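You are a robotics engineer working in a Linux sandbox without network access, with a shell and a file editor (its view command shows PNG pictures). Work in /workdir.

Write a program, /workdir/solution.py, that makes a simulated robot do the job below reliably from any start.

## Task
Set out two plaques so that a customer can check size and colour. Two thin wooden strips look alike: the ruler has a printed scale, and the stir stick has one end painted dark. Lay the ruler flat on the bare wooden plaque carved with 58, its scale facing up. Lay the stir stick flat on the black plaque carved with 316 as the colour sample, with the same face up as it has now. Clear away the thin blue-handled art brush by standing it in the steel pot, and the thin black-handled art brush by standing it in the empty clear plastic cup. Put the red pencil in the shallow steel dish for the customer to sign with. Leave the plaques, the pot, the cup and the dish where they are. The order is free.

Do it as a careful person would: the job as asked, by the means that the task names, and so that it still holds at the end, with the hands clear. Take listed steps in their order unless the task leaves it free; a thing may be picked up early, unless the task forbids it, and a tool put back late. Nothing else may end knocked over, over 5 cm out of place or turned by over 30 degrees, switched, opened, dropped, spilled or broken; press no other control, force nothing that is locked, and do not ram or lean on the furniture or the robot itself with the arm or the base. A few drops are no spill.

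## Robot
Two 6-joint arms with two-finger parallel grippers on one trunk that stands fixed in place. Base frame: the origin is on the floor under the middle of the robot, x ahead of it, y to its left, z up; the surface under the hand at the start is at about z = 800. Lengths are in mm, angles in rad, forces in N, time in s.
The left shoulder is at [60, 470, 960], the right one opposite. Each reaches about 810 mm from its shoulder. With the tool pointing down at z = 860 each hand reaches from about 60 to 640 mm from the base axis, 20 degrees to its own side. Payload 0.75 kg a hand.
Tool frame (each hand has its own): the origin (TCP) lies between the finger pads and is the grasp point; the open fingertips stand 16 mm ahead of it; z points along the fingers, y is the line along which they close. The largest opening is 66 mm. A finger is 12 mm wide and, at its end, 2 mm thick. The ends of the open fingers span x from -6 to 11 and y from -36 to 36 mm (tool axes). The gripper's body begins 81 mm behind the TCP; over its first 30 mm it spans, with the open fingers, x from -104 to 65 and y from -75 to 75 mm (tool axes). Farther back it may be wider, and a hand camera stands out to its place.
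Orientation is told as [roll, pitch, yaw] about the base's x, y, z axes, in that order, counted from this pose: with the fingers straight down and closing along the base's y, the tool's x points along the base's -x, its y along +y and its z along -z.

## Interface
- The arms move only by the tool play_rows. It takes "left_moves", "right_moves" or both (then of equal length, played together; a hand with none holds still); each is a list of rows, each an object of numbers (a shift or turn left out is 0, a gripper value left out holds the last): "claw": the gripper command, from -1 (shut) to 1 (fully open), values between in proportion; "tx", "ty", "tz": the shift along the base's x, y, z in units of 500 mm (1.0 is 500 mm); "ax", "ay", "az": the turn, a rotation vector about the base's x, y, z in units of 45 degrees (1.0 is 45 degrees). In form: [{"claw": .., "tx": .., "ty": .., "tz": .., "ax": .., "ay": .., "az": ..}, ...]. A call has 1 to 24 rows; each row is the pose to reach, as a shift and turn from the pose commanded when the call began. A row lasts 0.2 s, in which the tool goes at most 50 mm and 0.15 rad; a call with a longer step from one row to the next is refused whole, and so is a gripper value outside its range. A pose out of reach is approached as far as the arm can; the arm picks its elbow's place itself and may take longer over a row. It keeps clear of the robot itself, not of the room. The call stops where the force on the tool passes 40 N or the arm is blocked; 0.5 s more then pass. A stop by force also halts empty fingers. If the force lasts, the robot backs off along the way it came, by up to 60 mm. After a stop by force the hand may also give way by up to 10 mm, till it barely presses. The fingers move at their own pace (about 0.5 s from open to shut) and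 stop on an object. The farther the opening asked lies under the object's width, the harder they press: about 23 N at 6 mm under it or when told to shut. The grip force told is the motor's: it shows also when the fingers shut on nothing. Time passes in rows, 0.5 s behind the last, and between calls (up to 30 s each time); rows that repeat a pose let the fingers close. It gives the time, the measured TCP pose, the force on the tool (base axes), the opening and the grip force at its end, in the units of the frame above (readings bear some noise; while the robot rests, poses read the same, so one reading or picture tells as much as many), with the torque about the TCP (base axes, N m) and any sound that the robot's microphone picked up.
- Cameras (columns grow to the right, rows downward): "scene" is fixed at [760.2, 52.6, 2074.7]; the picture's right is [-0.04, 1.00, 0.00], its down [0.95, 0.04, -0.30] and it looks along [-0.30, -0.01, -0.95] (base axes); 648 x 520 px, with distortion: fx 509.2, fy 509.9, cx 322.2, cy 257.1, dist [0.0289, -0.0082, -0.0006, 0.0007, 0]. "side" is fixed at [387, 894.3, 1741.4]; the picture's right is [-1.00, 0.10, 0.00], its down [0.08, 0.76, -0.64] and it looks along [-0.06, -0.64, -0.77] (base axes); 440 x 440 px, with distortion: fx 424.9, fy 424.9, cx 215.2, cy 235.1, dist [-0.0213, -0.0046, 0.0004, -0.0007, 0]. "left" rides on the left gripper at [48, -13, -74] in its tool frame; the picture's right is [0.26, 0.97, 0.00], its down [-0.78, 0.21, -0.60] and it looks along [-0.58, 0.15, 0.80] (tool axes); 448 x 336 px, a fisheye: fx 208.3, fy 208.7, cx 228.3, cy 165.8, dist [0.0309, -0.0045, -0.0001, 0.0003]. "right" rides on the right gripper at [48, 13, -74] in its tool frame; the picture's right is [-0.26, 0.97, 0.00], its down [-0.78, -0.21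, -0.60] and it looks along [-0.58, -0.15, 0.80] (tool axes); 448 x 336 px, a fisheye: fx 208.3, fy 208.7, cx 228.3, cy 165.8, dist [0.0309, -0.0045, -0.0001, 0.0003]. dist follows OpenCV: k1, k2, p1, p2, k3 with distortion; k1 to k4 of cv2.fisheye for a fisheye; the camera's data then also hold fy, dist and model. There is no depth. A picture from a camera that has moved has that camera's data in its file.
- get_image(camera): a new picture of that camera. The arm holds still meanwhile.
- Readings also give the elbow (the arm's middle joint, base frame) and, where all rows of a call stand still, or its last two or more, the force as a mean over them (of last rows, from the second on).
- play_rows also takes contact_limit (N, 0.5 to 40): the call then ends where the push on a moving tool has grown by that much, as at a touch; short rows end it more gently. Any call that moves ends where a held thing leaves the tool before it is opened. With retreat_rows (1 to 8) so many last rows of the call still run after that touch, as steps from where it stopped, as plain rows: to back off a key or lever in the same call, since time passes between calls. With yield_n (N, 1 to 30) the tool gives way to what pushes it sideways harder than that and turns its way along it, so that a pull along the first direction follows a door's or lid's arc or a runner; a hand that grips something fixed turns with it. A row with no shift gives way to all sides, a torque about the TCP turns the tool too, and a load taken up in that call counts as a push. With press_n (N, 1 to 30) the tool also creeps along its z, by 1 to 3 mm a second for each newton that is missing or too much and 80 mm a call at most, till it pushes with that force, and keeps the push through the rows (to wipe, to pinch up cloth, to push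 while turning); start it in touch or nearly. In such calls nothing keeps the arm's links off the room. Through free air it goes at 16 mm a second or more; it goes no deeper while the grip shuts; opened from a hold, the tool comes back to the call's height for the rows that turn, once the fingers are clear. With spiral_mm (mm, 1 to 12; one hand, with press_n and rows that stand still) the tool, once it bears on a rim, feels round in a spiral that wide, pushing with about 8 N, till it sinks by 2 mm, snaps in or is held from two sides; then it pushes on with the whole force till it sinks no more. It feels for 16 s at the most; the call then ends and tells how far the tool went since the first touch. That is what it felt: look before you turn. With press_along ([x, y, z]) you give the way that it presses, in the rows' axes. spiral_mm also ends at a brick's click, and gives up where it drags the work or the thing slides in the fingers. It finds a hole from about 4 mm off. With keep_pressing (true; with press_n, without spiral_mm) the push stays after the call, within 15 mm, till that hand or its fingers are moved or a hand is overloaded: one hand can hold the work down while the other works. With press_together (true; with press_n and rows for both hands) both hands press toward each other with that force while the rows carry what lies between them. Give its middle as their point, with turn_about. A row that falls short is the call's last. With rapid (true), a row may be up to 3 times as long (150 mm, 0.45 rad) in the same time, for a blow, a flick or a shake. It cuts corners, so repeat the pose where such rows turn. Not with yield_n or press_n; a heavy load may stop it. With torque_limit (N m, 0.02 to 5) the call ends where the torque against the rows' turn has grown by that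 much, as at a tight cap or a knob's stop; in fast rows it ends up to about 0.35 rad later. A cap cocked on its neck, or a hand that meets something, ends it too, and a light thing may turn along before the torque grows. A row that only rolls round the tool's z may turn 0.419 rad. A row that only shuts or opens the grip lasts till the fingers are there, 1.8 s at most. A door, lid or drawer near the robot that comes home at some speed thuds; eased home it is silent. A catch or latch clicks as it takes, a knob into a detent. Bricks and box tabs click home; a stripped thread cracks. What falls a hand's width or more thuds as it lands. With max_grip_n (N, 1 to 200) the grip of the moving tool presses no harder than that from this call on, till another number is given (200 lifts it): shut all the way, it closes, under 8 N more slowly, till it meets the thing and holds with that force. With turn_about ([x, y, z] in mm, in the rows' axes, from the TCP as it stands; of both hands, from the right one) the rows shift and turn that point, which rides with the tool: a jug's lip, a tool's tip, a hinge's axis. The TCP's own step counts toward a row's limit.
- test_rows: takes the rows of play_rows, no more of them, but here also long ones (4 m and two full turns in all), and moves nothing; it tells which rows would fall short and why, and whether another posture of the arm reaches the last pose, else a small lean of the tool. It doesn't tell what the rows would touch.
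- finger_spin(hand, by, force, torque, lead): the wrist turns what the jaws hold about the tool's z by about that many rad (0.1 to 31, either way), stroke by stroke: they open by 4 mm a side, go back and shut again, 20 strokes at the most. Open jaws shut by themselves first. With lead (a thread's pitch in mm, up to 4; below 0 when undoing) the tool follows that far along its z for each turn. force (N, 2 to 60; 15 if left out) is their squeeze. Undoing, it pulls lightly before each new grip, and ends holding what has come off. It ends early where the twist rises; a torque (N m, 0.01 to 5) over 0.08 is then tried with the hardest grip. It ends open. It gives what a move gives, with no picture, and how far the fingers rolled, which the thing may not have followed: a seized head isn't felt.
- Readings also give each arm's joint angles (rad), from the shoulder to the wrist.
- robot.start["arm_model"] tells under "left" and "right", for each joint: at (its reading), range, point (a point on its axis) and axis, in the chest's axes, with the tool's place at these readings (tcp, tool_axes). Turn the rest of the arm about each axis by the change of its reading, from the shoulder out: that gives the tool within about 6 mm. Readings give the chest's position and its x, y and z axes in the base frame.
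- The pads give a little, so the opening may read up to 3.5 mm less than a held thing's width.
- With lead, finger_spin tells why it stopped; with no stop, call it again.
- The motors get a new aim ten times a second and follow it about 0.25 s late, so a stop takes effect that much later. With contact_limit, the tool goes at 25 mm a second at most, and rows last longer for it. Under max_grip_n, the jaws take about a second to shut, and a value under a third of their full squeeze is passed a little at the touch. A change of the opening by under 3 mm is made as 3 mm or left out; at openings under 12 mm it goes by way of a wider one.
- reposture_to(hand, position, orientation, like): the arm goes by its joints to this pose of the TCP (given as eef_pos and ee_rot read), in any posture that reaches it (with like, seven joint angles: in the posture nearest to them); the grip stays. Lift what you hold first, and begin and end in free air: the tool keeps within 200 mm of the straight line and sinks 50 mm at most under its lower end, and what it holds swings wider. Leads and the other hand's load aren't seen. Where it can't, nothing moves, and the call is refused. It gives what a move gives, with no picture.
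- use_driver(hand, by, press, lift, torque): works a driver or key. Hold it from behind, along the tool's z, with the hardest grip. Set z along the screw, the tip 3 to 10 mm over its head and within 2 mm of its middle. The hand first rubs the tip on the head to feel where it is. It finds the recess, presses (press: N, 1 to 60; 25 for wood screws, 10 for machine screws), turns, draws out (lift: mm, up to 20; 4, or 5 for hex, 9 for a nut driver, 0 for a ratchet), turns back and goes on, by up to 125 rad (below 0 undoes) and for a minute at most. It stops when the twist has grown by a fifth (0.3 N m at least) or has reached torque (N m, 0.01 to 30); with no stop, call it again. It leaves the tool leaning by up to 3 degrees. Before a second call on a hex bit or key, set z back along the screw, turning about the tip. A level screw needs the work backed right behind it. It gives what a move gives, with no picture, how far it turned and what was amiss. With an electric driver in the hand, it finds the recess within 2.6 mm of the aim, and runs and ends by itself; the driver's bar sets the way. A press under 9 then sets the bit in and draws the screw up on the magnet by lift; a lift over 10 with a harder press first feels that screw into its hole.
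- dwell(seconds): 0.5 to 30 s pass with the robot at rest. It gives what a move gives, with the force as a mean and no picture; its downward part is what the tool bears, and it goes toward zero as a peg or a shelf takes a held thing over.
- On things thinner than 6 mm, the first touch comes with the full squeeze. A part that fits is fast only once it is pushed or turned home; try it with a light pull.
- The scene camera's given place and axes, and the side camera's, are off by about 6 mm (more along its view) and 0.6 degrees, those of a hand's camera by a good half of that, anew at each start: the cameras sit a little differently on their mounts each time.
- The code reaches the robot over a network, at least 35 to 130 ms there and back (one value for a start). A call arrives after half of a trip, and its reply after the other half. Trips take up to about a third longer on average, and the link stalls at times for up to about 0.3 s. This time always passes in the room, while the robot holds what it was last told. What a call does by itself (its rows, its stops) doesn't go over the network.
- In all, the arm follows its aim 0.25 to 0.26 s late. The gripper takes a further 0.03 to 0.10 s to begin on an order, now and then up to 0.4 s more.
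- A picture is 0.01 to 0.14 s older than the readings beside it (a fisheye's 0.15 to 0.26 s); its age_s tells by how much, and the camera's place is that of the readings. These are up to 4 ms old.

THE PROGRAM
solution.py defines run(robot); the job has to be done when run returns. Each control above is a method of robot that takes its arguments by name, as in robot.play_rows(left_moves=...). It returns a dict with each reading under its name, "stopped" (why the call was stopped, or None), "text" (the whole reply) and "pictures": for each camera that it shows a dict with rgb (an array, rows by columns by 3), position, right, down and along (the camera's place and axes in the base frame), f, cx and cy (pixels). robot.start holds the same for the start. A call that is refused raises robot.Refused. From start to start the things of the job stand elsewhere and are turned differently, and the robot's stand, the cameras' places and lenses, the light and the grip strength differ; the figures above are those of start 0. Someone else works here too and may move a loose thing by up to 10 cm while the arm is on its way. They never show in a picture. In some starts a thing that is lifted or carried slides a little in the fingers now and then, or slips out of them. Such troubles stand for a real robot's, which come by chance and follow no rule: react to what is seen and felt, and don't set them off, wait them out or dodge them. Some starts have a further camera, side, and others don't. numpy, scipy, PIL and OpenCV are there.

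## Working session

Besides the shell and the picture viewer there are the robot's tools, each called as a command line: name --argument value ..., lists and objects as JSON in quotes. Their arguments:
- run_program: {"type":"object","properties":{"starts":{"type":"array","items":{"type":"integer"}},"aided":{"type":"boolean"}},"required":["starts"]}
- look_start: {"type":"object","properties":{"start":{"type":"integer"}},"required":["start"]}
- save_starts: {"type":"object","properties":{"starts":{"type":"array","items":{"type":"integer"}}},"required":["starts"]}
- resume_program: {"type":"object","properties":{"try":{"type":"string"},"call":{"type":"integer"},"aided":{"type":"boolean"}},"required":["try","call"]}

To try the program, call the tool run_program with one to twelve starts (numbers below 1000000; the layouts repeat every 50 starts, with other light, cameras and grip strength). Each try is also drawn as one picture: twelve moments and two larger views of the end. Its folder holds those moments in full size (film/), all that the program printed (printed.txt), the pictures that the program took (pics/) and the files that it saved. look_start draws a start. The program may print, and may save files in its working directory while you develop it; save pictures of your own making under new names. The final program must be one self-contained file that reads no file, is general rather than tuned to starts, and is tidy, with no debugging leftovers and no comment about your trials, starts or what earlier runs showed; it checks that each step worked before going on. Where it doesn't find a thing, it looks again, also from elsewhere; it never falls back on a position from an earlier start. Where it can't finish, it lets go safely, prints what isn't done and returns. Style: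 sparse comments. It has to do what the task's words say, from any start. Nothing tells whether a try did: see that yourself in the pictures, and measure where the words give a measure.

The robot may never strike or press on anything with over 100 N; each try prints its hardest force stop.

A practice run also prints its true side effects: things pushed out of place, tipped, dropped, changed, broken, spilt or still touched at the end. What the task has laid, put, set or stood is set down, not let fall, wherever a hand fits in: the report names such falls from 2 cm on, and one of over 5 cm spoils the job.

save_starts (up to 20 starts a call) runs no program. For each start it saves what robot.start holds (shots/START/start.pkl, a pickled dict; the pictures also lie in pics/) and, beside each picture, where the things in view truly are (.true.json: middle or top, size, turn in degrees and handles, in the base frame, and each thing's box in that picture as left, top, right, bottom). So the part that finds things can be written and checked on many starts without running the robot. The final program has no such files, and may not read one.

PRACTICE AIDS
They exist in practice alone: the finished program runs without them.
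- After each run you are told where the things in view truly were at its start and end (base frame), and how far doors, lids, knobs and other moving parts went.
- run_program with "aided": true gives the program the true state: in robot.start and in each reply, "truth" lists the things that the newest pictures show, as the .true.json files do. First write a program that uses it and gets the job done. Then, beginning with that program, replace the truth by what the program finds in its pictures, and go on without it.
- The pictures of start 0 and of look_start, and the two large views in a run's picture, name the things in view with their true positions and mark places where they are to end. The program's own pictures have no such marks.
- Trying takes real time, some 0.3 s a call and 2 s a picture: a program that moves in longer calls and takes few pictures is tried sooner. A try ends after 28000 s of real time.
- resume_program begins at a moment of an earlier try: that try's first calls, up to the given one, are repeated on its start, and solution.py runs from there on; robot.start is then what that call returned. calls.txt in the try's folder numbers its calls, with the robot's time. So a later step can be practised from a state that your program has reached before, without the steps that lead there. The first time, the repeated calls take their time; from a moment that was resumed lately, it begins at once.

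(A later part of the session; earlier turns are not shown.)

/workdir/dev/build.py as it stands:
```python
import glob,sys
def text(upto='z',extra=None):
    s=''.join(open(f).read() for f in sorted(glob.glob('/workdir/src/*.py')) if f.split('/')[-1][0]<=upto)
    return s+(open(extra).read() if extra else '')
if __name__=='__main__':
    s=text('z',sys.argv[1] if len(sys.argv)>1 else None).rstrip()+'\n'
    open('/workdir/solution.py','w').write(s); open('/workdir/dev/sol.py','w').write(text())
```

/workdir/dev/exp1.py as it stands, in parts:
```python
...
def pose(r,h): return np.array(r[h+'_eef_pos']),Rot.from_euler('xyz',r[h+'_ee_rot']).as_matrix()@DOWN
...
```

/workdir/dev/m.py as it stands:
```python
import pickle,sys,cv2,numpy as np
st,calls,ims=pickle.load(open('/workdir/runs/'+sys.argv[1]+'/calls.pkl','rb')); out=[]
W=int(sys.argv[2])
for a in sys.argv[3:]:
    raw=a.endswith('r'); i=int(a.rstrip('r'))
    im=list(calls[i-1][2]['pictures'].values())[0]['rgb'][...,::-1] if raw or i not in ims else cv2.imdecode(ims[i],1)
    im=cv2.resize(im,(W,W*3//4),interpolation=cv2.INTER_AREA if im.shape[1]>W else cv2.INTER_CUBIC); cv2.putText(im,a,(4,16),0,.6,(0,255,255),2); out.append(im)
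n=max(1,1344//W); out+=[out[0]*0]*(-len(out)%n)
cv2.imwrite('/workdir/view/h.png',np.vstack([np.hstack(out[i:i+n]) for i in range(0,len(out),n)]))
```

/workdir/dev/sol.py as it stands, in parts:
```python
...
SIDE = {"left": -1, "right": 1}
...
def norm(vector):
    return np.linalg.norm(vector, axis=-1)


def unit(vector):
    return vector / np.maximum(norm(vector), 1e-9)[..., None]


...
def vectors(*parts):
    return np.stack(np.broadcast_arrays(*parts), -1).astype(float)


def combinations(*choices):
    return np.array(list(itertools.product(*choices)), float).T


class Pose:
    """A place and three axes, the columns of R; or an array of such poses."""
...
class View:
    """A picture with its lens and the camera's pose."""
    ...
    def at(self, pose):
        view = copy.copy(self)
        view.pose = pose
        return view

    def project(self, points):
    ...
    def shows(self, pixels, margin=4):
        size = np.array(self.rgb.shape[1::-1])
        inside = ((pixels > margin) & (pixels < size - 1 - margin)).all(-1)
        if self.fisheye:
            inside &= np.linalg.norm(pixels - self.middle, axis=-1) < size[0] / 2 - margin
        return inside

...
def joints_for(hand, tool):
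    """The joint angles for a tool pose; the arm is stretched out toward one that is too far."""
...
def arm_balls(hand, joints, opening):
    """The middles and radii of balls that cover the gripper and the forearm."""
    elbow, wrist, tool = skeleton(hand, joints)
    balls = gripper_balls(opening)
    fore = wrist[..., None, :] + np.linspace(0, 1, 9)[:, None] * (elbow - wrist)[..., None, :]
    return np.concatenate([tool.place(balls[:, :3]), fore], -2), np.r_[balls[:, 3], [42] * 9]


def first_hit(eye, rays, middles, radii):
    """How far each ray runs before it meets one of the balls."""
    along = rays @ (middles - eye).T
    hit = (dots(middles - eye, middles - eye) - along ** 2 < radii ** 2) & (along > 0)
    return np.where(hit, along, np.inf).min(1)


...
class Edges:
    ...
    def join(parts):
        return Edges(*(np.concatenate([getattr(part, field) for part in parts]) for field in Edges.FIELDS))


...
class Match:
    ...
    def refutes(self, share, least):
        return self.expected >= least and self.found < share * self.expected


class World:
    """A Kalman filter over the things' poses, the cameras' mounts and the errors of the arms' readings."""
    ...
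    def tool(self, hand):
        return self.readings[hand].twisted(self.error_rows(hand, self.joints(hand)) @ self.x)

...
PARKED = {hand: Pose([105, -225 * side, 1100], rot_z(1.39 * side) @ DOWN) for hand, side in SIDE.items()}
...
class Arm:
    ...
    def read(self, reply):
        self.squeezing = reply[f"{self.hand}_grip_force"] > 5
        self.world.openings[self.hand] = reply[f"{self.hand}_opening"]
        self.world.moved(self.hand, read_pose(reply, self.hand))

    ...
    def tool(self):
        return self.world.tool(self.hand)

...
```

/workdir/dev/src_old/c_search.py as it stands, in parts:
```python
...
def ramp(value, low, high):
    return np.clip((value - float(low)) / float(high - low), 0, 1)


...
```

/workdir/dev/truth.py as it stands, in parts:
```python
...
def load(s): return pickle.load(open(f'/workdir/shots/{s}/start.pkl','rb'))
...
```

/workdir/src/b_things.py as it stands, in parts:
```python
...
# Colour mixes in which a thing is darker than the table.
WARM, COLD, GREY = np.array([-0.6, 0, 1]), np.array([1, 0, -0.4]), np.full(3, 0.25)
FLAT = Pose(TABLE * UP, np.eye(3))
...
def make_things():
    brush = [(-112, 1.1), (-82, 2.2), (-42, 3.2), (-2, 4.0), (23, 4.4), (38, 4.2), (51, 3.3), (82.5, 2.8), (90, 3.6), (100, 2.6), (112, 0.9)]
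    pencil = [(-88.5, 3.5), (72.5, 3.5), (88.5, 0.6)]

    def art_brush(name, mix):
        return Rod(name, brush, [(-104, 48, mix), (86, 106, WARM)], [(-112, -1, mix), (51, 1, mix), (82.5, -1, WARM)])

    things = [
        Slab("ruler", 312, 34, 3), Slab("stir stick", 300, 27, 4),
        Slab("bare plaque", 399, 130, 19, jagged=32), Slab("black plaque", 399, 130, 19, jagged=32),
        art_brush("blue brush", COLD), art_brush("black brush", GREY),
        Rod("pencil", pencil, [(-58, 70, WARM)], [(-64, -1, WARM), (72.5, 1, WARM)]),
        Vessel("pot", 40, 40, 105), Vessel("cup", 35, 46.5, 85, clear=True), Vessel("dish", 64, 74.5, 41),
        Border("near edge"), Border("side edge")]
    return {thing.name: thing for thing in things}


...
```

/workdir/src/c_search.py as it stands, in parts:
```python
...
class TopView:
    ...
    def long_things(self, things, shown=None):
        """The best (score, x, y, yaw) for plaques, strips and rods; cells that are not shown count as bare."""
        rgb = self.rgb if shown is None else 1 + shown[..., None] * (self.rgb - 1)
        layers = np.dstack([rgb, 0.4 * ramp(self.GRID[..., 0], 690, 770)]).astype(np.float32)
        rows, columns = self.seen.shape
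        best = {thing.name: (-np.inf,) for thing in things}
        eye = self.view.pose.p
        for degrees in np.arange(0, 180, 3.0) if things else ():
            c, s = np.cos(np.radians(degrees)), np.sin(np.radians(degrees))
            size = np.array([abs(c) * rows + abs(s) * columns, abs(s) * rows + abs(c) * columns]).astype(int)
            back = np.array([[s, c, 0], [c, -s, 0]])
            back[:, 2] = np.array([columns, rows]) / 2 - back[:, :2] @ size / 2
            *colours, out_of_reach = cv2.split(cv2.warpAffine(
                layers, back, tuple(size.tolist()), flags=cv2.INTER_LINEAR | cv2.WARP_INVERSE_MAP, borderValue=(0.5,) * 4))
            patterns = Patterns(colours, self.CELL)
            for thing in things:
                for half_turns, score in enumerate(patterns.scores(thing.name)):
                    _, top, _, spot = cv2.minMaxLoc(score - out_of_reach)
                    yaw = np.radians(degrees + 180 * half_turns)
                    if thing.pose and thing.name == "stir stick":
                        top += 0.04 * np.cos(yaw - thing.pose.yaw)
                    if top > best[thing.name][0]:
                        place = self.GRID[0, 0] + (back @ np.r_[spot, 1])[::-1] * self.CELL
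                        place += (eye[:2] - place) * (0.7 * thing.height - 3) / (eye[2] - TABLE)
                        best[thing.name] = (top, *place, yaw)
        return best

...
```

```bash
cd /workdir/dev; cat > snap2.py <<'E'
"""Replays runs with their own solution.py and stores the world before each look."""
import pickle,sys,os,importlib.util,numpy as np
for run in sys.argv[1:]:
    d='/workdir/runs/'+run
    spec=importlib.util.spec_from_file_location('solution',d+'/solution.py'); S=importlib.util.module_from_spec(spec); sys.modules['solution']=S; spec.loader.exec_module(S)
    st,calls,_=pickle.load(open(d+'/calls.pkl','rb')); out=[]
    class R:
        start=st; i=0
        class Refused(Exception): pass
        def __getattr__(s,n):
            def f(**k):
                m,kk,r=calls[R.i]
                if m!=n: raise KeyError('diverged')
                R.i+=1; return r
            return f
    old=S.World.look
    P=lambda p:p and (p.p.copy(),p.R.copy())
    def look(w,cam,v):
        out.append(dict(call=R.i,cam=cam,pic=calls[R.i-1][2]['pictures'][cam],truth=calls[R.i-1][2].get('truth'),x=w.x.copy(),P=w.P.copy(),openings=dict(w.openings),held={h:t and t.name for h,t in w.held.items()},
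          things={t.name:(P(t.pose),P(t.seat),t.settled,t.length) for t in w.things.values()},**{k:{h:P(p) for h,p in getattr(w,k).items()} for k in ('readings','grips','mounts')}))
        return old(w,cam,v)
    S.World.look=look
    os.chdir('/workdir/runs/replay'); S.run(R()); pickle.dump(out,open(d+'/snap2.pkl','wb')); print(run,len(out),R.i,len(calls))
E
cat > load2.py <<'E'
import pickle,glob
from sol import *
def world(s):
    Q=lambda p:p and Pose(*p)
    w=World({h:Q(p) for h,p in s['mounts'].items()}); w.x,w.P=s['x'].copy(),s['P'].copy(); w.openings=dict(s['openings'])
    w.readings={h:Q(p) for h,p in s['readings'].items()}; w.grips={h:Q(p) for h,p in s['grips'].items()}
    w.held={h:n and w.things[n] for h,n in s['held'].items()}
    for n,(p,seat,settled,L) in s['things'].items():
        t=w.things[n]; t.pose,t.seat,t.settled=Q(p),Q(seat),settled
        if isinstance(t,Border): t.length=L
    return w
def snaps(pattern='*'):
    for f in sorted(glob.glob(f'/workdir/runs/{pattern}/snap2.pkl')):
        for s in pickle.load(open(f,'rb')): yield f.split('/')[-2],s
E
export OMP_NUM_THREADS=1; R=($(cd ../runs; ls -d 008_* 009_* 010_* 011_*)); (python snap2.py ${R[@]:0:11} >/tmp/a.txt 2>&1 &  python snap2.py ${R[@]:11} > /tmp/b.txt 2>&1; wait); grep -h start /tmp/a.txt /tmp/b.txt | tr '\n' ';'
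python - <<'E'
import json,glob,numpy as np
f=glob.glob('/workdir/shots/*/pics/*scene*.true.json'); print(str(json.load(open(f[0])))[:400])
E
```

```text
008_start10 40 132 132;008_start18 47 152 152;008_start5 41 137 137;008_start8 41 134 134;009_start10 51 166 166;009_start13 53 167 167;009_start14 40 127 127;009_start15 44 148 148;009_start16 46 143 143;009_start17 56 208 208;010_start16 42 142 142;010_start17 48 156 156;011_start19 50 167 167;011_start20 69 198 198;011_start21 44 145 145;011_start22 52 149 149;011_start23 40 131 131;011_start24 60 198 198;011_start25 52 179 179;011_start26 42 137 137;011_start27 41 128 128;011_start28 40 125 125;{'time_s': 0.0, 'things': [{'name': 'ruler', 'centre': [420.0, -320.0, 801.0], 'size': [312.0, 34.0, 3.0], 'yaw': -90.0, 'tilt': 0, 'foot_top_z': [800.0, 803.0], 'box': [211, 326, 286, 399]}, {'name': 'bare plaque', 'centre': [523.0, -400.0, 809.0], 'size': [399.0, 130.0, 19.0], 'yaw': -89.0, 'tilt': 0, 'foot_top_z': [800.0, 819.0], 'box': [197, 347, 308, 466]}, {'name': 'stir stick', 'centre': [4
```

```bash
cd /workdir/dev; python - <<'E'
import json,glob,numpy as np
R={}
for f in glob.glob('/workdir/shots/*/pics/*scene*.true.json'):
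    for x in json.load(open(f))['things']:
        R.setdefault(x['name'],[]).append(x['centre'][:2])
for k,v in R.items(): v=np.array(v); print(k,len(v),v.min(0),v.max(0))
E
cat > held.py <<'E'
import sys
from load2 import *
np.set_printoptions(linewidth=200,precision=1,suppress=True)
rows=[]
for run,s in snaps():
    h=s['cam']
    if not s['held'].get(h): continue
    w=world(s); t=w.held[h]; g0=w.x[w.at[h,'grip']].copy()
    r=w.look(h,View(s['pic'])); m,e=r[t.name],r[t.name,'ends']; g=w.x[w.at[h,'grip']]
    T=[x for x in s['truth'] if x['name']==('art brush' if 'brush' in t.name else t.name)]
    x=min(T,key=lambda x:norm(np.array(x['centre'])-t.pose.p),default=None)
    dt=np.degrees(abs(np.arcsin(t.pose.R[2,0])))-x['tilt'] if x and 'brush' in t.name and x['tilt']>30 else np.nan
    rows.append((t.name,m.found/max(m.expected,1),e.found/max(e.expected,1e-9) if e.expected>=3 else np.nan,dt))
    if m.refutes(.7,1) or e.refutes(.4,3) or abs(dt)>3.5 or abs(g-g0)[0]>3 or abs(g-g0)[4]>.05: print(run,s['call'],t.name,f'{m.found:.0f}/{m.expected:.0f} e {e.found:.0f}/{e.expected:.0f} dtilt {dt:.1f}',(g-g0)[:3],np.degrees(g-g0)[3:])
for n in sorted({r[0] for r in rows}):
    a=np.array([r[1:] for r in rows if r[0]==n]); print(n,len(a),np.nanmean(a,0).round(2).tolist(),np.nanstd(a[:,2]))
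E
export OMP_NUM_THREADS=1; time python held.py 2>&1 | grep -v -i warn
```

```text
ruler 40 [ 377. -553.] [ 517. -290.]
bare plaque 40 [ 514. -464.] [ 714. -300.]
stir stick 40 [379.  54.] [492. 218.]
black plaque 40 [510.  37.] [610. 160.]
art brush 80 [ 222. -570.] [436. 351.]
brush pot 40 [ 378. -212.] [500.  -4.]
mixing cup 40 [ 264. -291.] [387. -94.]
pencil 40 [ 260. -133.] [395. 170.]
steel parts dish 40 [310. 369.] [535. 591.]
right table drawer 3 [ 510. -305.] [ 511. -255.]
wide foam brush 1 [690. 378.] [690. 378.]
wide foam brush head 1 [708. 459.] [708. 459.]
  a=np.array([r[1:] for r in rows if r[0]==n]); print(n,len(a),np.nanmean(a,0).round(2).tolist(),np.nanstd(a[:,2]))
  var = nanvar(a, axis=axis, dtype=dtype, out=out, ddof=ddof,
008_start8 64 pencil 11/15 e 1/3 dtilt nan [-0.   0.   0.2] [-0.1 -0.1  0.1]
008_start8 68 pencil 10/15 e 1/3 dtilt nan [0.1 0.  0.2] [-0.1 -0.1  0. ]
009_start14 19 ruler 55/57 e 0/0 dtilt nan [-9.6 -0.   1.3] [-0.3  0.5  0.1]
010_start17 112 blue brush 15/15 e 3/3 dtilt -53.6 [-0.8  0.  -0. ] [-0. -0. -0.]
010_start17 115 blue brush 16/16 e 3/3 dtilt -11.5 [-0.1  0.  -0.1] [-0.3  0.2  0.1]
010_start17 121 blue brush 16/16 e 3/3 dtilt -10.5 [-0.1  0.  -0.1] [0.1 0.3 0.1]
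011_start19 19 ruler 56/56 e 5/5 dtilt nan [-5.4 -0.   3.1] [ 1.7 -0.1 -0. ]
011_start19 121 blue brush 4/16 e 0/3 dtilt 0.6 [0.1 0.  0.1] [-0.2 -0.1 -0. ]
011_start19 127 blue brush 15/17 e 3/3 dtilt -3.6 [-9.1 -0.   0.2] [ 0.3 -3.4 -0. ]
011_start19 133 blue brush 16/17 e 3/3 dtilt -4.4 [-0.1 -0.   0.2] [ 0.3 -0.1 -0. ]
011_start21 20 ruler 55/55 e 0/0 dtilt nan [-8.4 -0.   1.8] [0.3 0.6 0. ]
011_start22 51 stir stick 40/40 e 4/4 dtilt nan [-5.4 -0.  -0.8] [0.2 1.6 0.2]
011_start22 73 pencil 14/16 e 1/3 dtilt nan [ 1.1 -0.   0.1] [0.3 0.1 0. ]
011_start24 32 ruler 53/55 e 2/2 dtilt nan [ 6.4 -0.   0.3] [-0.5 -1.1  0.1]
011_start24 86 pencil 12/15 e 0/3 dtilt nan [-0.   0.   0.2] [1.  0.1 0.1]
011_start24 91 pencil 11/15 e 0/3 dtilt nan [0.2 0.  0.2] [0.5 0.  0. ]
011_start24 96 pencil 11/15 e 1/3 dtilt nan [-1.4  0.   0.3] [ 0. -0.  0.]
011_start24 158 blue brush 17/17 e 3/3 dtilt nan [-1.6 -0.  -0.3] [-0.3  7.2 -0.1]
011_start25 92 pencil 13/15 e 1/3 dtilt nan [-1.  -0.   0.3] [ 0.7 -0.1  0. ]
011_start25 94 pencil 13/15 e 1/3 dtilt nan [0. 0. 0.] [-0.1  0.   0. ]
011_start25 98 pencil 10/15 e 1/3 dtilt nan [-0.1 -0.  -0.1] [0.1 0.3 0. ]
black brush 66 [0.96, 0.91, 0.8] 0.8310128963659194
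blue brush 79 [0.96, 0.92, -1.74] 8.125105563603784
pencil 74 [0.95, 0.84, nan] nan
ruler 41 [0.97, 1.0, nan] nan
stir stick 47 [0.99, 1.0, nan] nan
real	1m2.557s
user	1m1.283s
sys	0m0.474s
```

```bash
cd /workdir; python - <<'E'
p='src/b_things.py'; s=open(p).read()
s=s.replace("WARM, COLD, GREY = np.array([-0.6, 0, 1]), np.array([1, 0, -0.4]), np.full(3, 0.25)","WARM, COLD, RED, GREY = np.array([[-0.6, 0, 1], [1, 0, -0.4], [-0.2, 1, 0], [0.25, 0.25, 0.25]])")
s=s.replace("[(-64, -1, WARM), (72.5, 1, WARM)]","[(-64, -1, RED), (72.5, 1, RED)]")
open(p,'w').write(s)
p='src/c_search.py'; s=open(p).read()
s=s.replace("ramp(self.GRID[..., 0], 690, 770)","ramp(self.GRID[..., 0], 730, 790)")
open(p,'w').write(s)
E
cd dev; python build.py trace.py; cat > lying.py <<'E'
import sys,collections
from load2 import *
name=sys.argv[1]; A=collections.defaultdict(list)
for run,s in snaps():
    h=s['cam']
    p=s['things'][name]
    if not p[0] or p[2]: continue
    w=world(s); t=w.things[name]
    if h!='scene' and norm(w.tool(h).p-t.pose.p)>170: continue
    if h=='scene' and s['call']%3: continue
    r=w.look(h,View(s['pic'])); m,e=r[name],r[name,'ends']
    A[h=='scene',s['held'].get(h)==name].append((m.found,m.expected,e.found,e.expected))
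    if (m.refutes(.7,8) or e.refutes(.4,3)) and h!='scene': print(run,s['call'],h,s['held'].get(h),f'{m.found:.0f}/{m.expected:.0f} e {e.found:.0f}/{e.expected:.0f}')
for k,a in A.items(): a=np.sum(a,0); print(k,a[0]/a[1],a[2]/a[3])
E
export OMP_NUM_THREADS=1; time python lying.py pencil
```

```text
009_start10 79 left None 0/38 e 0/3
009_start16 12 left None 8/12 e 0/3
009_start16 17 left stir stick 15/19 e 0/3
010_start16 37 left None 9/13 e 0/3
010_start16 42 left None 9/13 e 0/3
010_start16 48 left None 9/13 e 0/3
010_start16 53 left stir stick 13/17 e 0/3
011_start24 91 left pencil 12/15 e 1/3
011_start26 61 left None 29/43 e 5/6
(True, False) 0.9959046548342143 0.9967320261437909
(False, False) 0.9351451555228961 0.9146666666666666
(False, True) 0.9796640141467727 0.9744897959183674
real	0m42.566s
user	0m40.941s
sys	0m0.792s
```

```bash
cd /workdir/dev; cat > margins.py <<'E'
import re,sys,collections,numpy as np
A=collections.defaultdict(list)
short=lambda n:n.replace(' ','')[:7]
def get(l,n):
    m=re.search(short(n)+r':(\d+)/(\d+)(?: e:(\d+)/(\d+))?',l)
    return [int(x or 0) for x in m.groups()] if m else [0,0,0,0]
for d in sys.argv[1:]:
    mode=None; L=open(d+'/log.txt').read().split('\n')
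    for i,l in enumerate(L):
        m=re.search(r'(PICK|DELIVER) (.*?)>(.*?) (left|right)',l)
        if m: mode,thing,target=m[1],m[2],m[3]
        if ' jaws' in l or 'SETBACK' in l: mode=None
        tag=d.split('/')[-1]+' '+l.split(']')[0][1:]+('!' if i+1<len(L) and 'SETBACK' in L[i+1] else '')
        if 'look ' in l and mode=='PICK': A['pick',thing].append((get(l,thing),tag))
        if 'look ' in l and mode=='DELIVER' and target!='table': A['scene' if 'scene' in l else 'hand',target].append((get(l,target),tag))
        if 'look scene' in l and i+1<len(L) and 'SURVEY' in L[i+1]:
            for n in ('bare plaque','black plaque','pot','cup','dish'): A['survey',n].append((get(l,n),tag))
        if 'SURVEY' in l and not 'shares\n' in l+'\n':
            for x in l.split('shares')[1].split(): A['shares',''].append(([float(x)*100,100,0,0],tag))
for k in sorted(A):
    least={'pick':0,'hand':15,'scene':6}.get(k[0],0)
    v=[(f/max(e,1),f,e,a,b,t) for (f,e,a,b),t in A[k] if e>=least and not t.endswith('!')]
    v=[x for x in v if k[0]!='shares' or x[0]>.05]
    print(k,len(A[k]),len(v),'; '.join(f'{x[1]:.0f}/{x[2]} {x[5]}' for x in sorted(v)[:3]), '| ends', '; '.join(f'{x[3]}/{x[4]} {x[5]}' for x in v if x[4]>=3 and x[3]/x[4]<.6)[:150])
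E
python margins.py ../runs/0{08,09,10,11}_*
```

```text
('hand', 'bare plaque') 20 20 29/29 009_start15 19; 32/32 008_start18 18; 32/32 010_start16 18 | ends 
('hand', 'black plaque') 23 23 27/27 011_start24 59; 28/28 011_start25 49; 29/29 009_start15 46 | ends 
('hand', 'cup') 44 0  | ends 
('hand', 'dish') 46 40 14/18 011_start19 75; 34/42 011_start23 66; 18/20 009_start16 50 | ends 
('hand', 'pot') 45 1 15/15 011_start21 106 | ends 
('pick', 'black brush') 51 50 39/47 009_start16 92; 53/61 009_start16 94; 49/56 011_start22 129 | ends 5/9 008_start5 117; 3/6 008_start8 114; 4/9 009_start15 128; 4/9 009_start17 163; 5/9 011_start22 129; 5/9 011_start26 116
('pick', 'blue brush') 67 65 62/71 011_start22 90; 56/63 011_start28 78; 57/62 011_start21 97 | ends 5/9 011_start19 112; 4/9 011_start24 153
('pick', 'pencil') 58 56 28/43 011_start26 61; 34/45 011_start28 55; 37/48 009_start15 60 | ends 3/6 008_start5 64; 3/6 009_start17 98; 3/6 010_start17 70; 1/3 011_start20 69; 3/6 011_start20 78; 3/6 011_start26 61
('pick', 'ruler') 76 72 42/42 008_start18 10; 43/43 008_start18 7; 44/44 008_start18 5 | ends 
('pick', 'stir stick') 81 81 65/72 009_start16 8; 75/81 009_start17 81; 72/75 009_start17 89 | ends 
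('scene', 'bare plaque') 20 20 39/40 011_start26 25; 23/23 008_start5 20; 24/24 011_start22 29 | ends 
('scene', 'black plaque') 23 23 42/43 009_start14 44; 31/31 008_start5 44; 31/31 009_start15 47 | ends 
('scene', 'cup') 44 38 8/12 011_start22 139; 14/21 011_start23 125; 14/20 011_start27 119 | ends 
('scene', 'dish') 44 44 21/24 008_start10 64; 18/20 011_start28 67; 20/22 011_start20 110 | ends 
('scene', 'pot') 44 21 6/8 011_start24 165; 7/9 011_start24 162; 9/11 011_start26 97 | ends 
('shares', '') 406 385 15/100 009_start10 83; 21/100 009_start15 122; 77/100 011_start26 136 | ends 
('survey', 'bare plaque') 160 160 25/45 011_start22 3; 26/45 011_start22 63; 27/45 011_start22 123 | ends 
('survey', 'black plaque') 160 160 40/40 008_start5 112; 40/40 008_start5 137; 40/40 008_start5 27 | ends 
('survey', 'cup') 160 160 18/34 011_start26 136; 34/46 008_start8 27; 35/47 008_start8 108 | ends 
('survey', 'dish') 160 160 25/28 008_start5 112; 25/28 008_start5 137; 44/49 009_start14 76 | ends 
('survey', 'pot') 160 160 16/23 011_start20 3; 17/23 011_start20 16; 18/23 011_start20 42 | ends 
```

```bash
cd /workdir/dev; grep -h "SURVEY" ../runs/011_start26/log.txt | sed 's/.*shares//' ; python - <<'E'
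import pickle,cv2,numpy as np
out=[]
for run,i in (('011_start22',3),('011_start26',136)):
    st,calls,ims=pickle.load(open(f'/workdir/runs/{run}/calls.pkl','rb'))
    im=cv2.imdecode(ims[i],1); out.append(cv2.resize(im[440:1000,200:860],None,fx=1,fy=1))
cv2.imwrite('/workdir/view/h.png',np.hstack(out))
E
```

```text
 0.93
 0.93 1.00
 0.93 1.00 1.00
 0.91 1.00 1.00 1.00
 0.93 1.00 1.00 1.00 0.77
```

View /workdir/view/h.png

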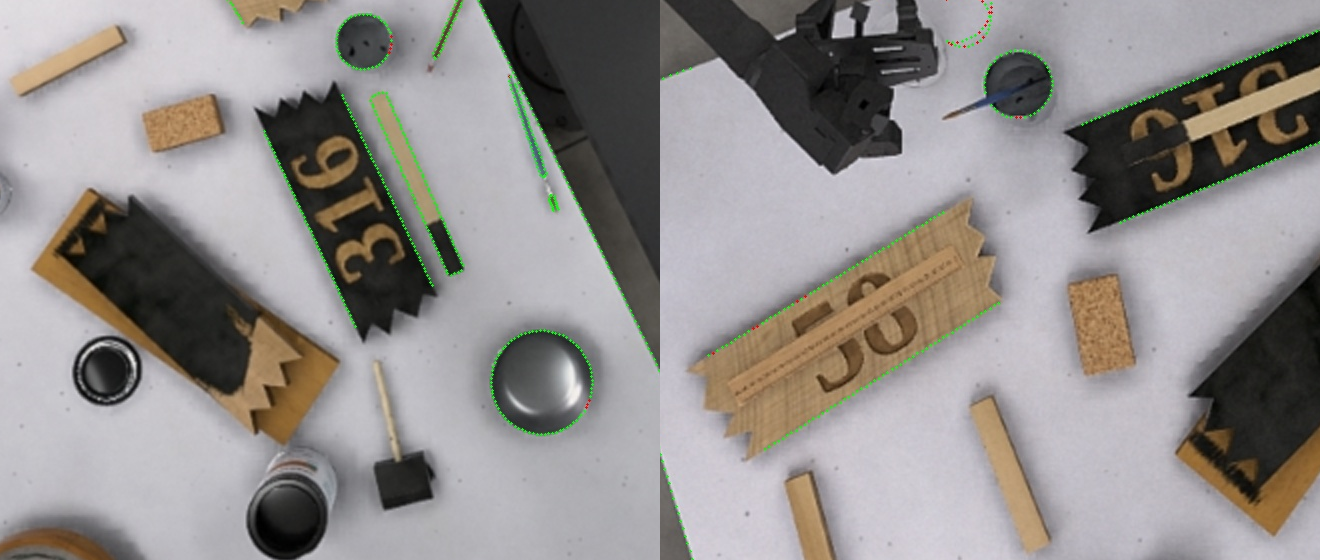

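```bash
cd /workdir/dev; cat > occl.py <<'E'
import pickle,glob,numpy as np
from sol import *
np.set_printoptions(linewidth=200,precision=0,suppress=True)
x,y=combinations(np.arange(210,560,20),np.arange(-620,400,20)); pts=vectors(x,y,805)
x,y,z=combinations(np.arange(220,560,30),np.arange(-330,0,30),(880,950)); hi=vectors(x,y,z)
for s in range(40):
    st=pickle.load(open(f'/workdir/shots/{s}/start.pkl','rb')); v=View(st['pictures']['scene']); o=[]
    for h in SIDE:
        m,r=arm_balls(h,joints_for(h,PARKED[h]),66)
        for P in (pts,hi):
            off=P-v.pose.p; o.append((first_hit(v.pose.p,unit(off),m,r)<norm(off)).mean()*100)
    print(s,v.pose.p,np.array(o),'out of picture %.0f'%(100*(~v.shows(v.project(pts))).mean()),end=' | ' if s%2==0 else '\n')
E
python occl.py; python m.py 011_start26 660 136r; cp ../view/h.png ../view/h1.png; python - <<'E'
import pickle,cv2,numpy as np
st,calls,ims=pickle.load(open(f'/workdir/runs/011_start22/calls.pkl','rb'))
a=cv2.imdecode(ims[3],1)[150:645,100:760]; b=cv2.imread('/workdir/view/h1.png')[:,:660]
cv2.imwrite('/workdir/view/h.png',np.hstack([a,b]))
E
```

```text
0 [ 760.   53. 2075.] [0. 0. 0. 0.] out of picture 0 | 1 [ 626.  107. 2141.] [0. 0. 0. 0.] out of picture 0
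2 [ 678. -100. 2056.] [0. 0. 0. 0.] out of picture 0 | 3 [ 479.  -61. 2111.] [0. 0. 0. 0.] out of picture 0
4 [ 824.   35. 2066.] [0. 0. 0. 0.] out of picture 0 | 5 [ 522. -115. 2133.] [0. 0. 0. 0.] out of picture 0
6 [ 530. -324. 2033.] [0. 0. 0. 0.] out of picture 0 | 7 [ 464.  258. 2036.] [0. 0. 0. 0.] out of picture 0
8 [ 787. -137. 2021.] [0. 0. 0. 0.] out of picture 0 | 9 [ 729.  -46. 2080.] [0. 0. 0. 0.] out of picture 0
10 [ 551.  292. 2054.] [0. 0. 0. 0.] out of picture 0 | 11 [ 656. -272. 2095.] [0. 0. 0. 0.] out of picture 0
12 [ 499. -208. 2040.] [0. 0. 0. 0.] out of picture 0 | 13 [ 975. -109. 2340.] [0. 0. 0. 0.] out of picture 0
14 [ 682.  144. 2010.] [0. 0. 0. 0.] out of picture 0 | 15 [ 279. -178. 2093.] [0. 0. 0. 0.] out of picture 0
16 [ 556.  136. 2060.] [0. 0. 0. 0.] out of picture 0 | 17 [ 521.  286. 2055.] [0. 0. 0. 0.] out of picture 0
18 [ 771. -103. 2068.] [0. 0. 0. 0.] out of picture 0 | 19 [ 369.  383. 2013.] [0. 0. 0. 0.] out of picture 0
20 [ 652.  244. 2028.] [0. 0. 0. 0.] out of picture 0 | 21 [ 748. -199. 2062.] [0. 0. 0. 0.] out of picture 0
22 [ 362.   55. 2088.] [0. 0. 0. 0.] out of picture 0 | 23 [ 580.   43. 2068.] [0. 0. 0. 0.] out of picture 0
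24 [ 711.  -70. 2051.] [0. 0. 0. 0.] out of picture 0 | 25 [ 494.  -66. 2035.] [0. 0. 0. 0.] out of picture 0
26 [ 686.  -66. 2093.] [0. 0. 0. 0.] out of picture 0 | 27 [ 497.   96. 2064.] [0. 0. 0. 0.] out of picture 0
28 [ 822.  236. 2070.] [0. 0. 0. 0.] out of picture 0 | 29 [ 498.  -45. 2067.] [0. 0. 0. 0.] out of picture 0
30 [ 548.  -75. 2060.] [0. 0. 0. 0.] out of picture 0 | 31 [ 750.  -56. 1949.] [0. 0. 0. 0.] out of picture 0
32 [ 702.   37. 2061.] [0. 0. 0. 0.] out of picture 0 | 33 [ 656. -235. 2086.] [0. 0. 0. 0.] out of picture 0
34 [ 744.   77. 2046.] [0. 0. 0. 0.] out of picture 0 | 35 [ 727.  226. 2043.] [0. 0. 0. 0.] out of picture 0
36 [ 461.   33. 2091.] [0. 0. 0. 0.] out of picture 0 | 37 [ 444. -228. 2067.] [0. 0. 0. 0.] out of picture 0
38 [ 506.  203. 2030.] [0. 0. 0. 0.] out of picture 0 | 39 [ 410. -132. 2071.] [0. 0. 0. 0.] out of picture 0
```

View /workdir/view/h.png

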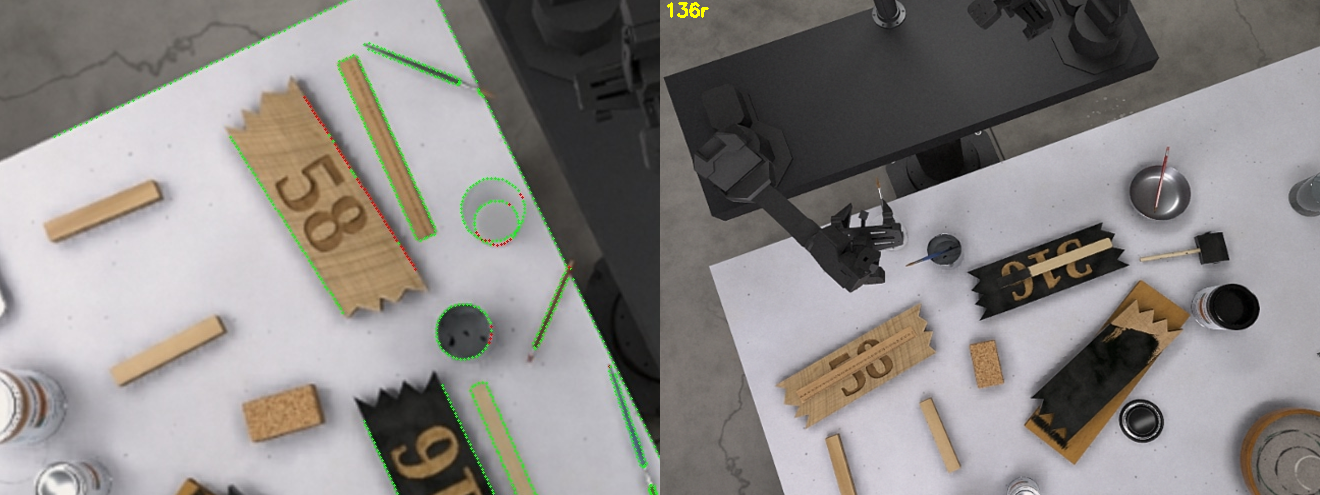

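```bash
cd /workdir/dev; tail -n 9 ../runs/011_start26/log.txt | cut -c1-250; tail -n 4 ../runs/011_start26/calls.txt | cut -c1-200; python - <<'E'
import pickle,glob,numpy as np
st,calls,ims=pickle.load(open(f'/workdir/runs/011_start26/calls.pkl','rb'))
for i in (134,135,136,137):
    n,k,r=calls[i-1]; print(i,n,r.get('clock'),r.get('right_eef_pos'),{c:{a:b for a,b in p.items() if a in('age_s',)} for c,p in r.get('pictures',{}).items()}, [x for x in r['text'].split('\n') if not x.startswith(('left','right','chest'))][:5])
E
```

```text
[132]  jaws 28.8 -> 29.1 0.1 [ 326.1 -191.1  943.5] 
[133]  move r  [ 364. -203.  973.] err [-0.9 -0.1 -0.4] [0.  0.3 0.1] F [-17.4, -6.4, -1.6] o 29.1 t 196.5
[135]  move r  [ 105. -225. 1100.] err [259.9  21.9 -41.8] [-30.9  51.3 -88. ] F [-0.6, 0.2, -7.6] o 66.1 t 198.7
[136] look scene all:270/276 barepla:58/61 blackpl:57/57 pot:22/23 cup:1/1 dish:38/40 nearedg:61/61 sideedg:34/34 
[136] FOUND cup [0.46, 355.0, -132.5, 0.0]
[136] look scene all:283/306 barepla:58/61 blackpl:57/57 pot:22/23 cup:18/34 dish:38/40 nearedg:57/57 sideedg:34/34 
[136] SURVEY ruler* [ 7. -9.] stir st* [4. 6.] bare pl [-5.  5.] black p [-4. 10.] blue br* [-7.  0.] black b* [25. 16.] pencil* [11.  7.] pot [-4.  6.] cup [-32.  79.] dish [-4.  7.] shares 0.93 1.00 1.00 1.00 0.77
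[137]  move r  [ 105. -225. 1100.] err [254.6  14.1 -41.5] [-28.7  48.4 -82.6] F [22.5, 9.4, 3.3] o 66.1 t 200.3
[137] cpu 13.059000176
134 197.9 s play_rows
135 198.7 s play_rows
136 198.8 s get_image
137 200.3 s play_rows
134 play_rows 197.9 [368.1, -208.0, 1055.1] {} ['clock: 197.9']
135 play_rows 198.7 [368.4, -208.2, 1056.1] {} ['clock: 198.7']
136 get_image None None {'scene': {'age_s': 0.109}} ['taken']
137 play_rows 200.3 [363.2, -216.2, 1056.4] {} ['clock: 200.3']
```

```bash
cd /workdir/dev; python - <<'E'
import pickle,glob,numpy as np
st,calls,ims=pickle.load(open(f'/workdir/runs/011_start26/calls.pkl','rb'))
for i in (133,134,135,137):
    n,k,r=calls[i-1]; print(i,len(k['right_moves']),r['stopped']); print('\n'.join(x for x in r['text'].split('\n') if not x.startswith(('left','chest'))))
    if i>133: print(np.round([[m[a] for a in ('tx','ty','tz','ax','ay','az')] for m in k['right_moves']][::3],2))
E
grep -h "move" ../runs/0{08,09,10,11}_*/log.txt | python -c "
import sys,re,numpy as np
for l in sys.stdin:
    m=re.search(r'err \[(.*?)\] \[(.*?)\]',l)
    if m and (abs(np.array(m[1].split(),float)).max()>22 or abs(np.array(m[2].split(),float)).max()>6): print(l[:150].strip())"
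```

```text
133 7 None
clock: 196.5
right_eef_pos: [366.9, -209.0, 970.5]
right_ee_rot: [-0.063, 0.922, -0.374]
right_force: [-17.4, -6.4, -1.6]
right_ft_torque: [0.14, -0.31, -0.19]
right_opening: 29.1
right_grip_force: 0.1
right_joint angles: [0.438, 0.602, 0.0, 1.248, 0.621, 1.988, 0.826]
right_elbow: [258.1, -376.9, 1174.0]
right joints allow a turn about the tool's z of: [2.094, -3.84]
134 24 None
clock: 197.9
right_eef_pos: [368.1, -208.0, 1055.1]
right_ee_rot: [-0.066, 0.921, -0.379]
right_force: [-0.2, 0.0, -7.5]
right_ft_torque: [0.04, -0.32, -0.19]
right_opening: 66.1
right_grip_force: 0.0
right_joint angles: [0.438, 0.555, 0.0, 1.044, 0.712, 2.185, 1.009]
right_elbow: [249.0, -381.9, 1184.1]
right hand out of reach, approached as far as the arm can: row 4 (row 4: joint 5 at its end (1 is at the shoulder); short by 9.0 mm and 0.0 rad)
right joints allow a turn about the tool's z of: [1.92, -4.014]
[[-0.    0.    0.05  0.01 -0.02 -0.  ]
 [-0.01 -0.    0.22  0.02 -0.04 -0.  ]
 [-0.08  0.04  0.27  0.06 -0.14  0.16]
 [-0.19  0.08  0.29  0.15 -0.35  0.43]
 [-0.3   0.08  0.29  0.26 -0.55  0.73]
 [-0.39  0.06  0.29  0.38 -0.74  1.07]
 [-0.46  0.02  0.29  0.52 -0.93  1.43]
 [-0.51 -0.03  0.28  0.66 -1.1   1.82]]
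135 1 None
clock: 198.7
right_eef_pos: [368.4, -208.2, 1056.1]
right_ee_rot: [-0.065, 0.92, -0.377]
right_force: [-0.6, 0.2, -7.6]
right_mean force: [-1.52, 0.45, -7.84]
right_ft_torque: [0.03, -0.32, -0.21]
right_opening: 66.1
right_grip_force: 0.1
right_joint angles: [0.436, 0.555, 0.0, 1.04, 0.714, 2.187, 1.011]
right_elbow: [249.0, -381.9, 1184.1]
right joints allow a turn about the tool's z of: [1.92, -4.014]
[[0. 0. 0. 0. 0. 0.]]
137 18 None
clock: 200.3
right_eef_pos: [363.2, -216.2, 1056.4]
right_ee_rot: [0.017, 0.878, -0.221]
right_force: [22.5, 9.4, 3.3]
right_ft_torque: [0.05, 0.03, -0.03]
right_opening: 66.1
right_grip_force: 0.0
right_joint angles: [0.447, 0.524, 0.0, 1.068, 0.648, 2.19, 0.883]
right_elbow: [242.0, -382.9, 1189.8]
right hand out of reach, approached as far as the arm can: row 2 (row 2: joint 5 at its end (1 is at the shoulder); short by 9.0 mm and 0.122 rad)
right joints allow a turn about the tool's z of: [2.094, -3.84]
[[-0.01 -0.02 -0.    0.04 -0.06  0.13]
 [-0.04 -0.06 -0.01  0.15 -0.26  0.54]
 [-0.05 -0.1  -0.01  0.26 -0.46  0.95]
 [-0.05 -0.12 -0.03  0.37 -0.68  1.35]
 [-0.06 -0.13 -0.04  0.5  -0.92  1.74]
 [-0.07 -0.13 -0.06  0.62 -1.19  2.1 ]]
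[94]  move l  [ 473. -152. 1062.] err [  1.3  -2.  -27. ] [3.4 2.2 0.7] F [-6.8, 16.6, 2.0] o 7.5 t 151.3
[73]  move l  [ 397. -169. 1075.] err [  0.   -3.8 -26.6] [3.3 1.4 2.6] F [-12.8, 19.4, -1.0] o 6.8 t 108.8
[135]  move r  [ 105. -225. 1100.] err [259.9  21.9 -41.8] [-30.9  51.3 -88. ] F [-0.6, 0.2, -7.6] o 66.1 t 198.7
[137]  move r  [ 105. -225. 1100.] err [254.6  14.1 -41.5] [-28.7  48.4 -82.6] F [22.5, 9.4, 3.3] o 66.1 t 200.3
```

```bash
cd /workdir/dev; python - <<'E'
import pickle,glob,numpy as np,re,collections
kinds=collections.Counter()
for d in sorted(glob.glob('/workdir/runs/0[01]*_start*')):
    try: st,calls,ims=pickle.load(open(d+'/calls.pkl','rb'))
    except Exception: continue
    for i,(n,k,r) in enumerate(calls,1):
        for l in r['text'].split('\n'):
            key=re.sub(r'[-\d.]+','#',l.replace('left','H').replace('right','H'))[:60]; kinds[key]+=1
            if 'reach' in l or 'short' in l: print(d.split('/')[-1],i,len(list(k.values())[0]),l[:170])
print([ (k,v) for k,v in kinds.items() if v<3000])
print([j['range'] for j in st['arm_model']['left']['joints']] if 'joints' in st['arm_model']['left'] else str(st['arm_model']['left'])[:900])
print(list(calls[0][2].keys()))
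E
```

```text
007_start7 164 23 right hand out of reach, approached as far as the arm can: row 4 (row 4: joint 5 at its end (1 is at the shoulder); short by 13.0 mm and 0.0 rad)
007_start8 163 24 right hand out of reach, approached as far as the arm can: row 5 (row 5: joint 5 at its end (1 is at the shoulder); short by 22.0 mm and 0.0 rad)
011_start26 134 24 right hand out of reach, approached as far as the arm can: row 4 (row 4: joint 5 at its end (1 is at the shoulder); short by 9.0 mm and 0.0 rad)
011_start26 137 18 right hand out of reach, approached as far as the arm can: row 2 (row 2: joint 5 at its end (1 is at the shoulder); short by 9.0 mm and 0.122 rad)
[('taken', 1540), ('H_mean force: [#, #, #]', 1404), ('stops so far: #, the hardest at # N', 239), ('stopped in row # (H hand): the force on the tool passed its ', 9), ('H hand out of reach, approached as far as the arm can: row #', 4), ('stopped in row # (H hand): the held thing H the tool; the co', 5)]
{'at': [0.88139, 0.16842, 0.00017, 1.24896, -0.0007, 1.73311, 0.87895], 'range': [[-3.05433, 3.05433], [-1.81514, 1.22173], [0.0, 0.0], [0.03491, 3.10669], [-3.05433, 3.05433], [-1.8326, 2.19911], [-3.05433, 3.05433]], 'point': [[60.0, 470.0, -48.0], [60.0, 470.0, 0.0], [60.0, 470.0, 0.0], [129.3, 385.9, 285.8], [255.1, 233.4, 316.3], [317.9, 157.1, 331.6], [317.4, 157.9, 226.9]], 'axis': [[0.0, 0.0, -1.0], [0.7716, 0.6361, 0.0], [0.0, 0.0, 0.0], [0.7716, 0.6361, 0.0], [-0.6287, 0.7625, -0.1529], [0.7715, 0.6362, 0.0006], [0.0052, -0.0073, 1.0]], 'slides': [False, False, False, False, False, False, False], 'tcp': [317.0, 158.6, 131.9], 'tool_axes': [[-1.0, 0.0014, 0.0044], [0.0014, 1.0, 0.0073], [-0.0044, 0.0073, -1.0]]}
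['stopped', 'text', 'clock', 'left_eef_pos', 'left_ee_rot', 'left_force', 'left_ft_torque', 'left_opening', 'left_grip_force', 'left_joint angles', 'left_elbow', 'right_eef_pos', 'right_ee_rot', 'right_force', 'right_ft_torque', 'right_opening', 'right_grip_force', 'right_joint angles', 'right_elbow', "left joints allow a turn about the tool's z of", 'chest position', 'chest axes', 'truth', 'pictures']
```

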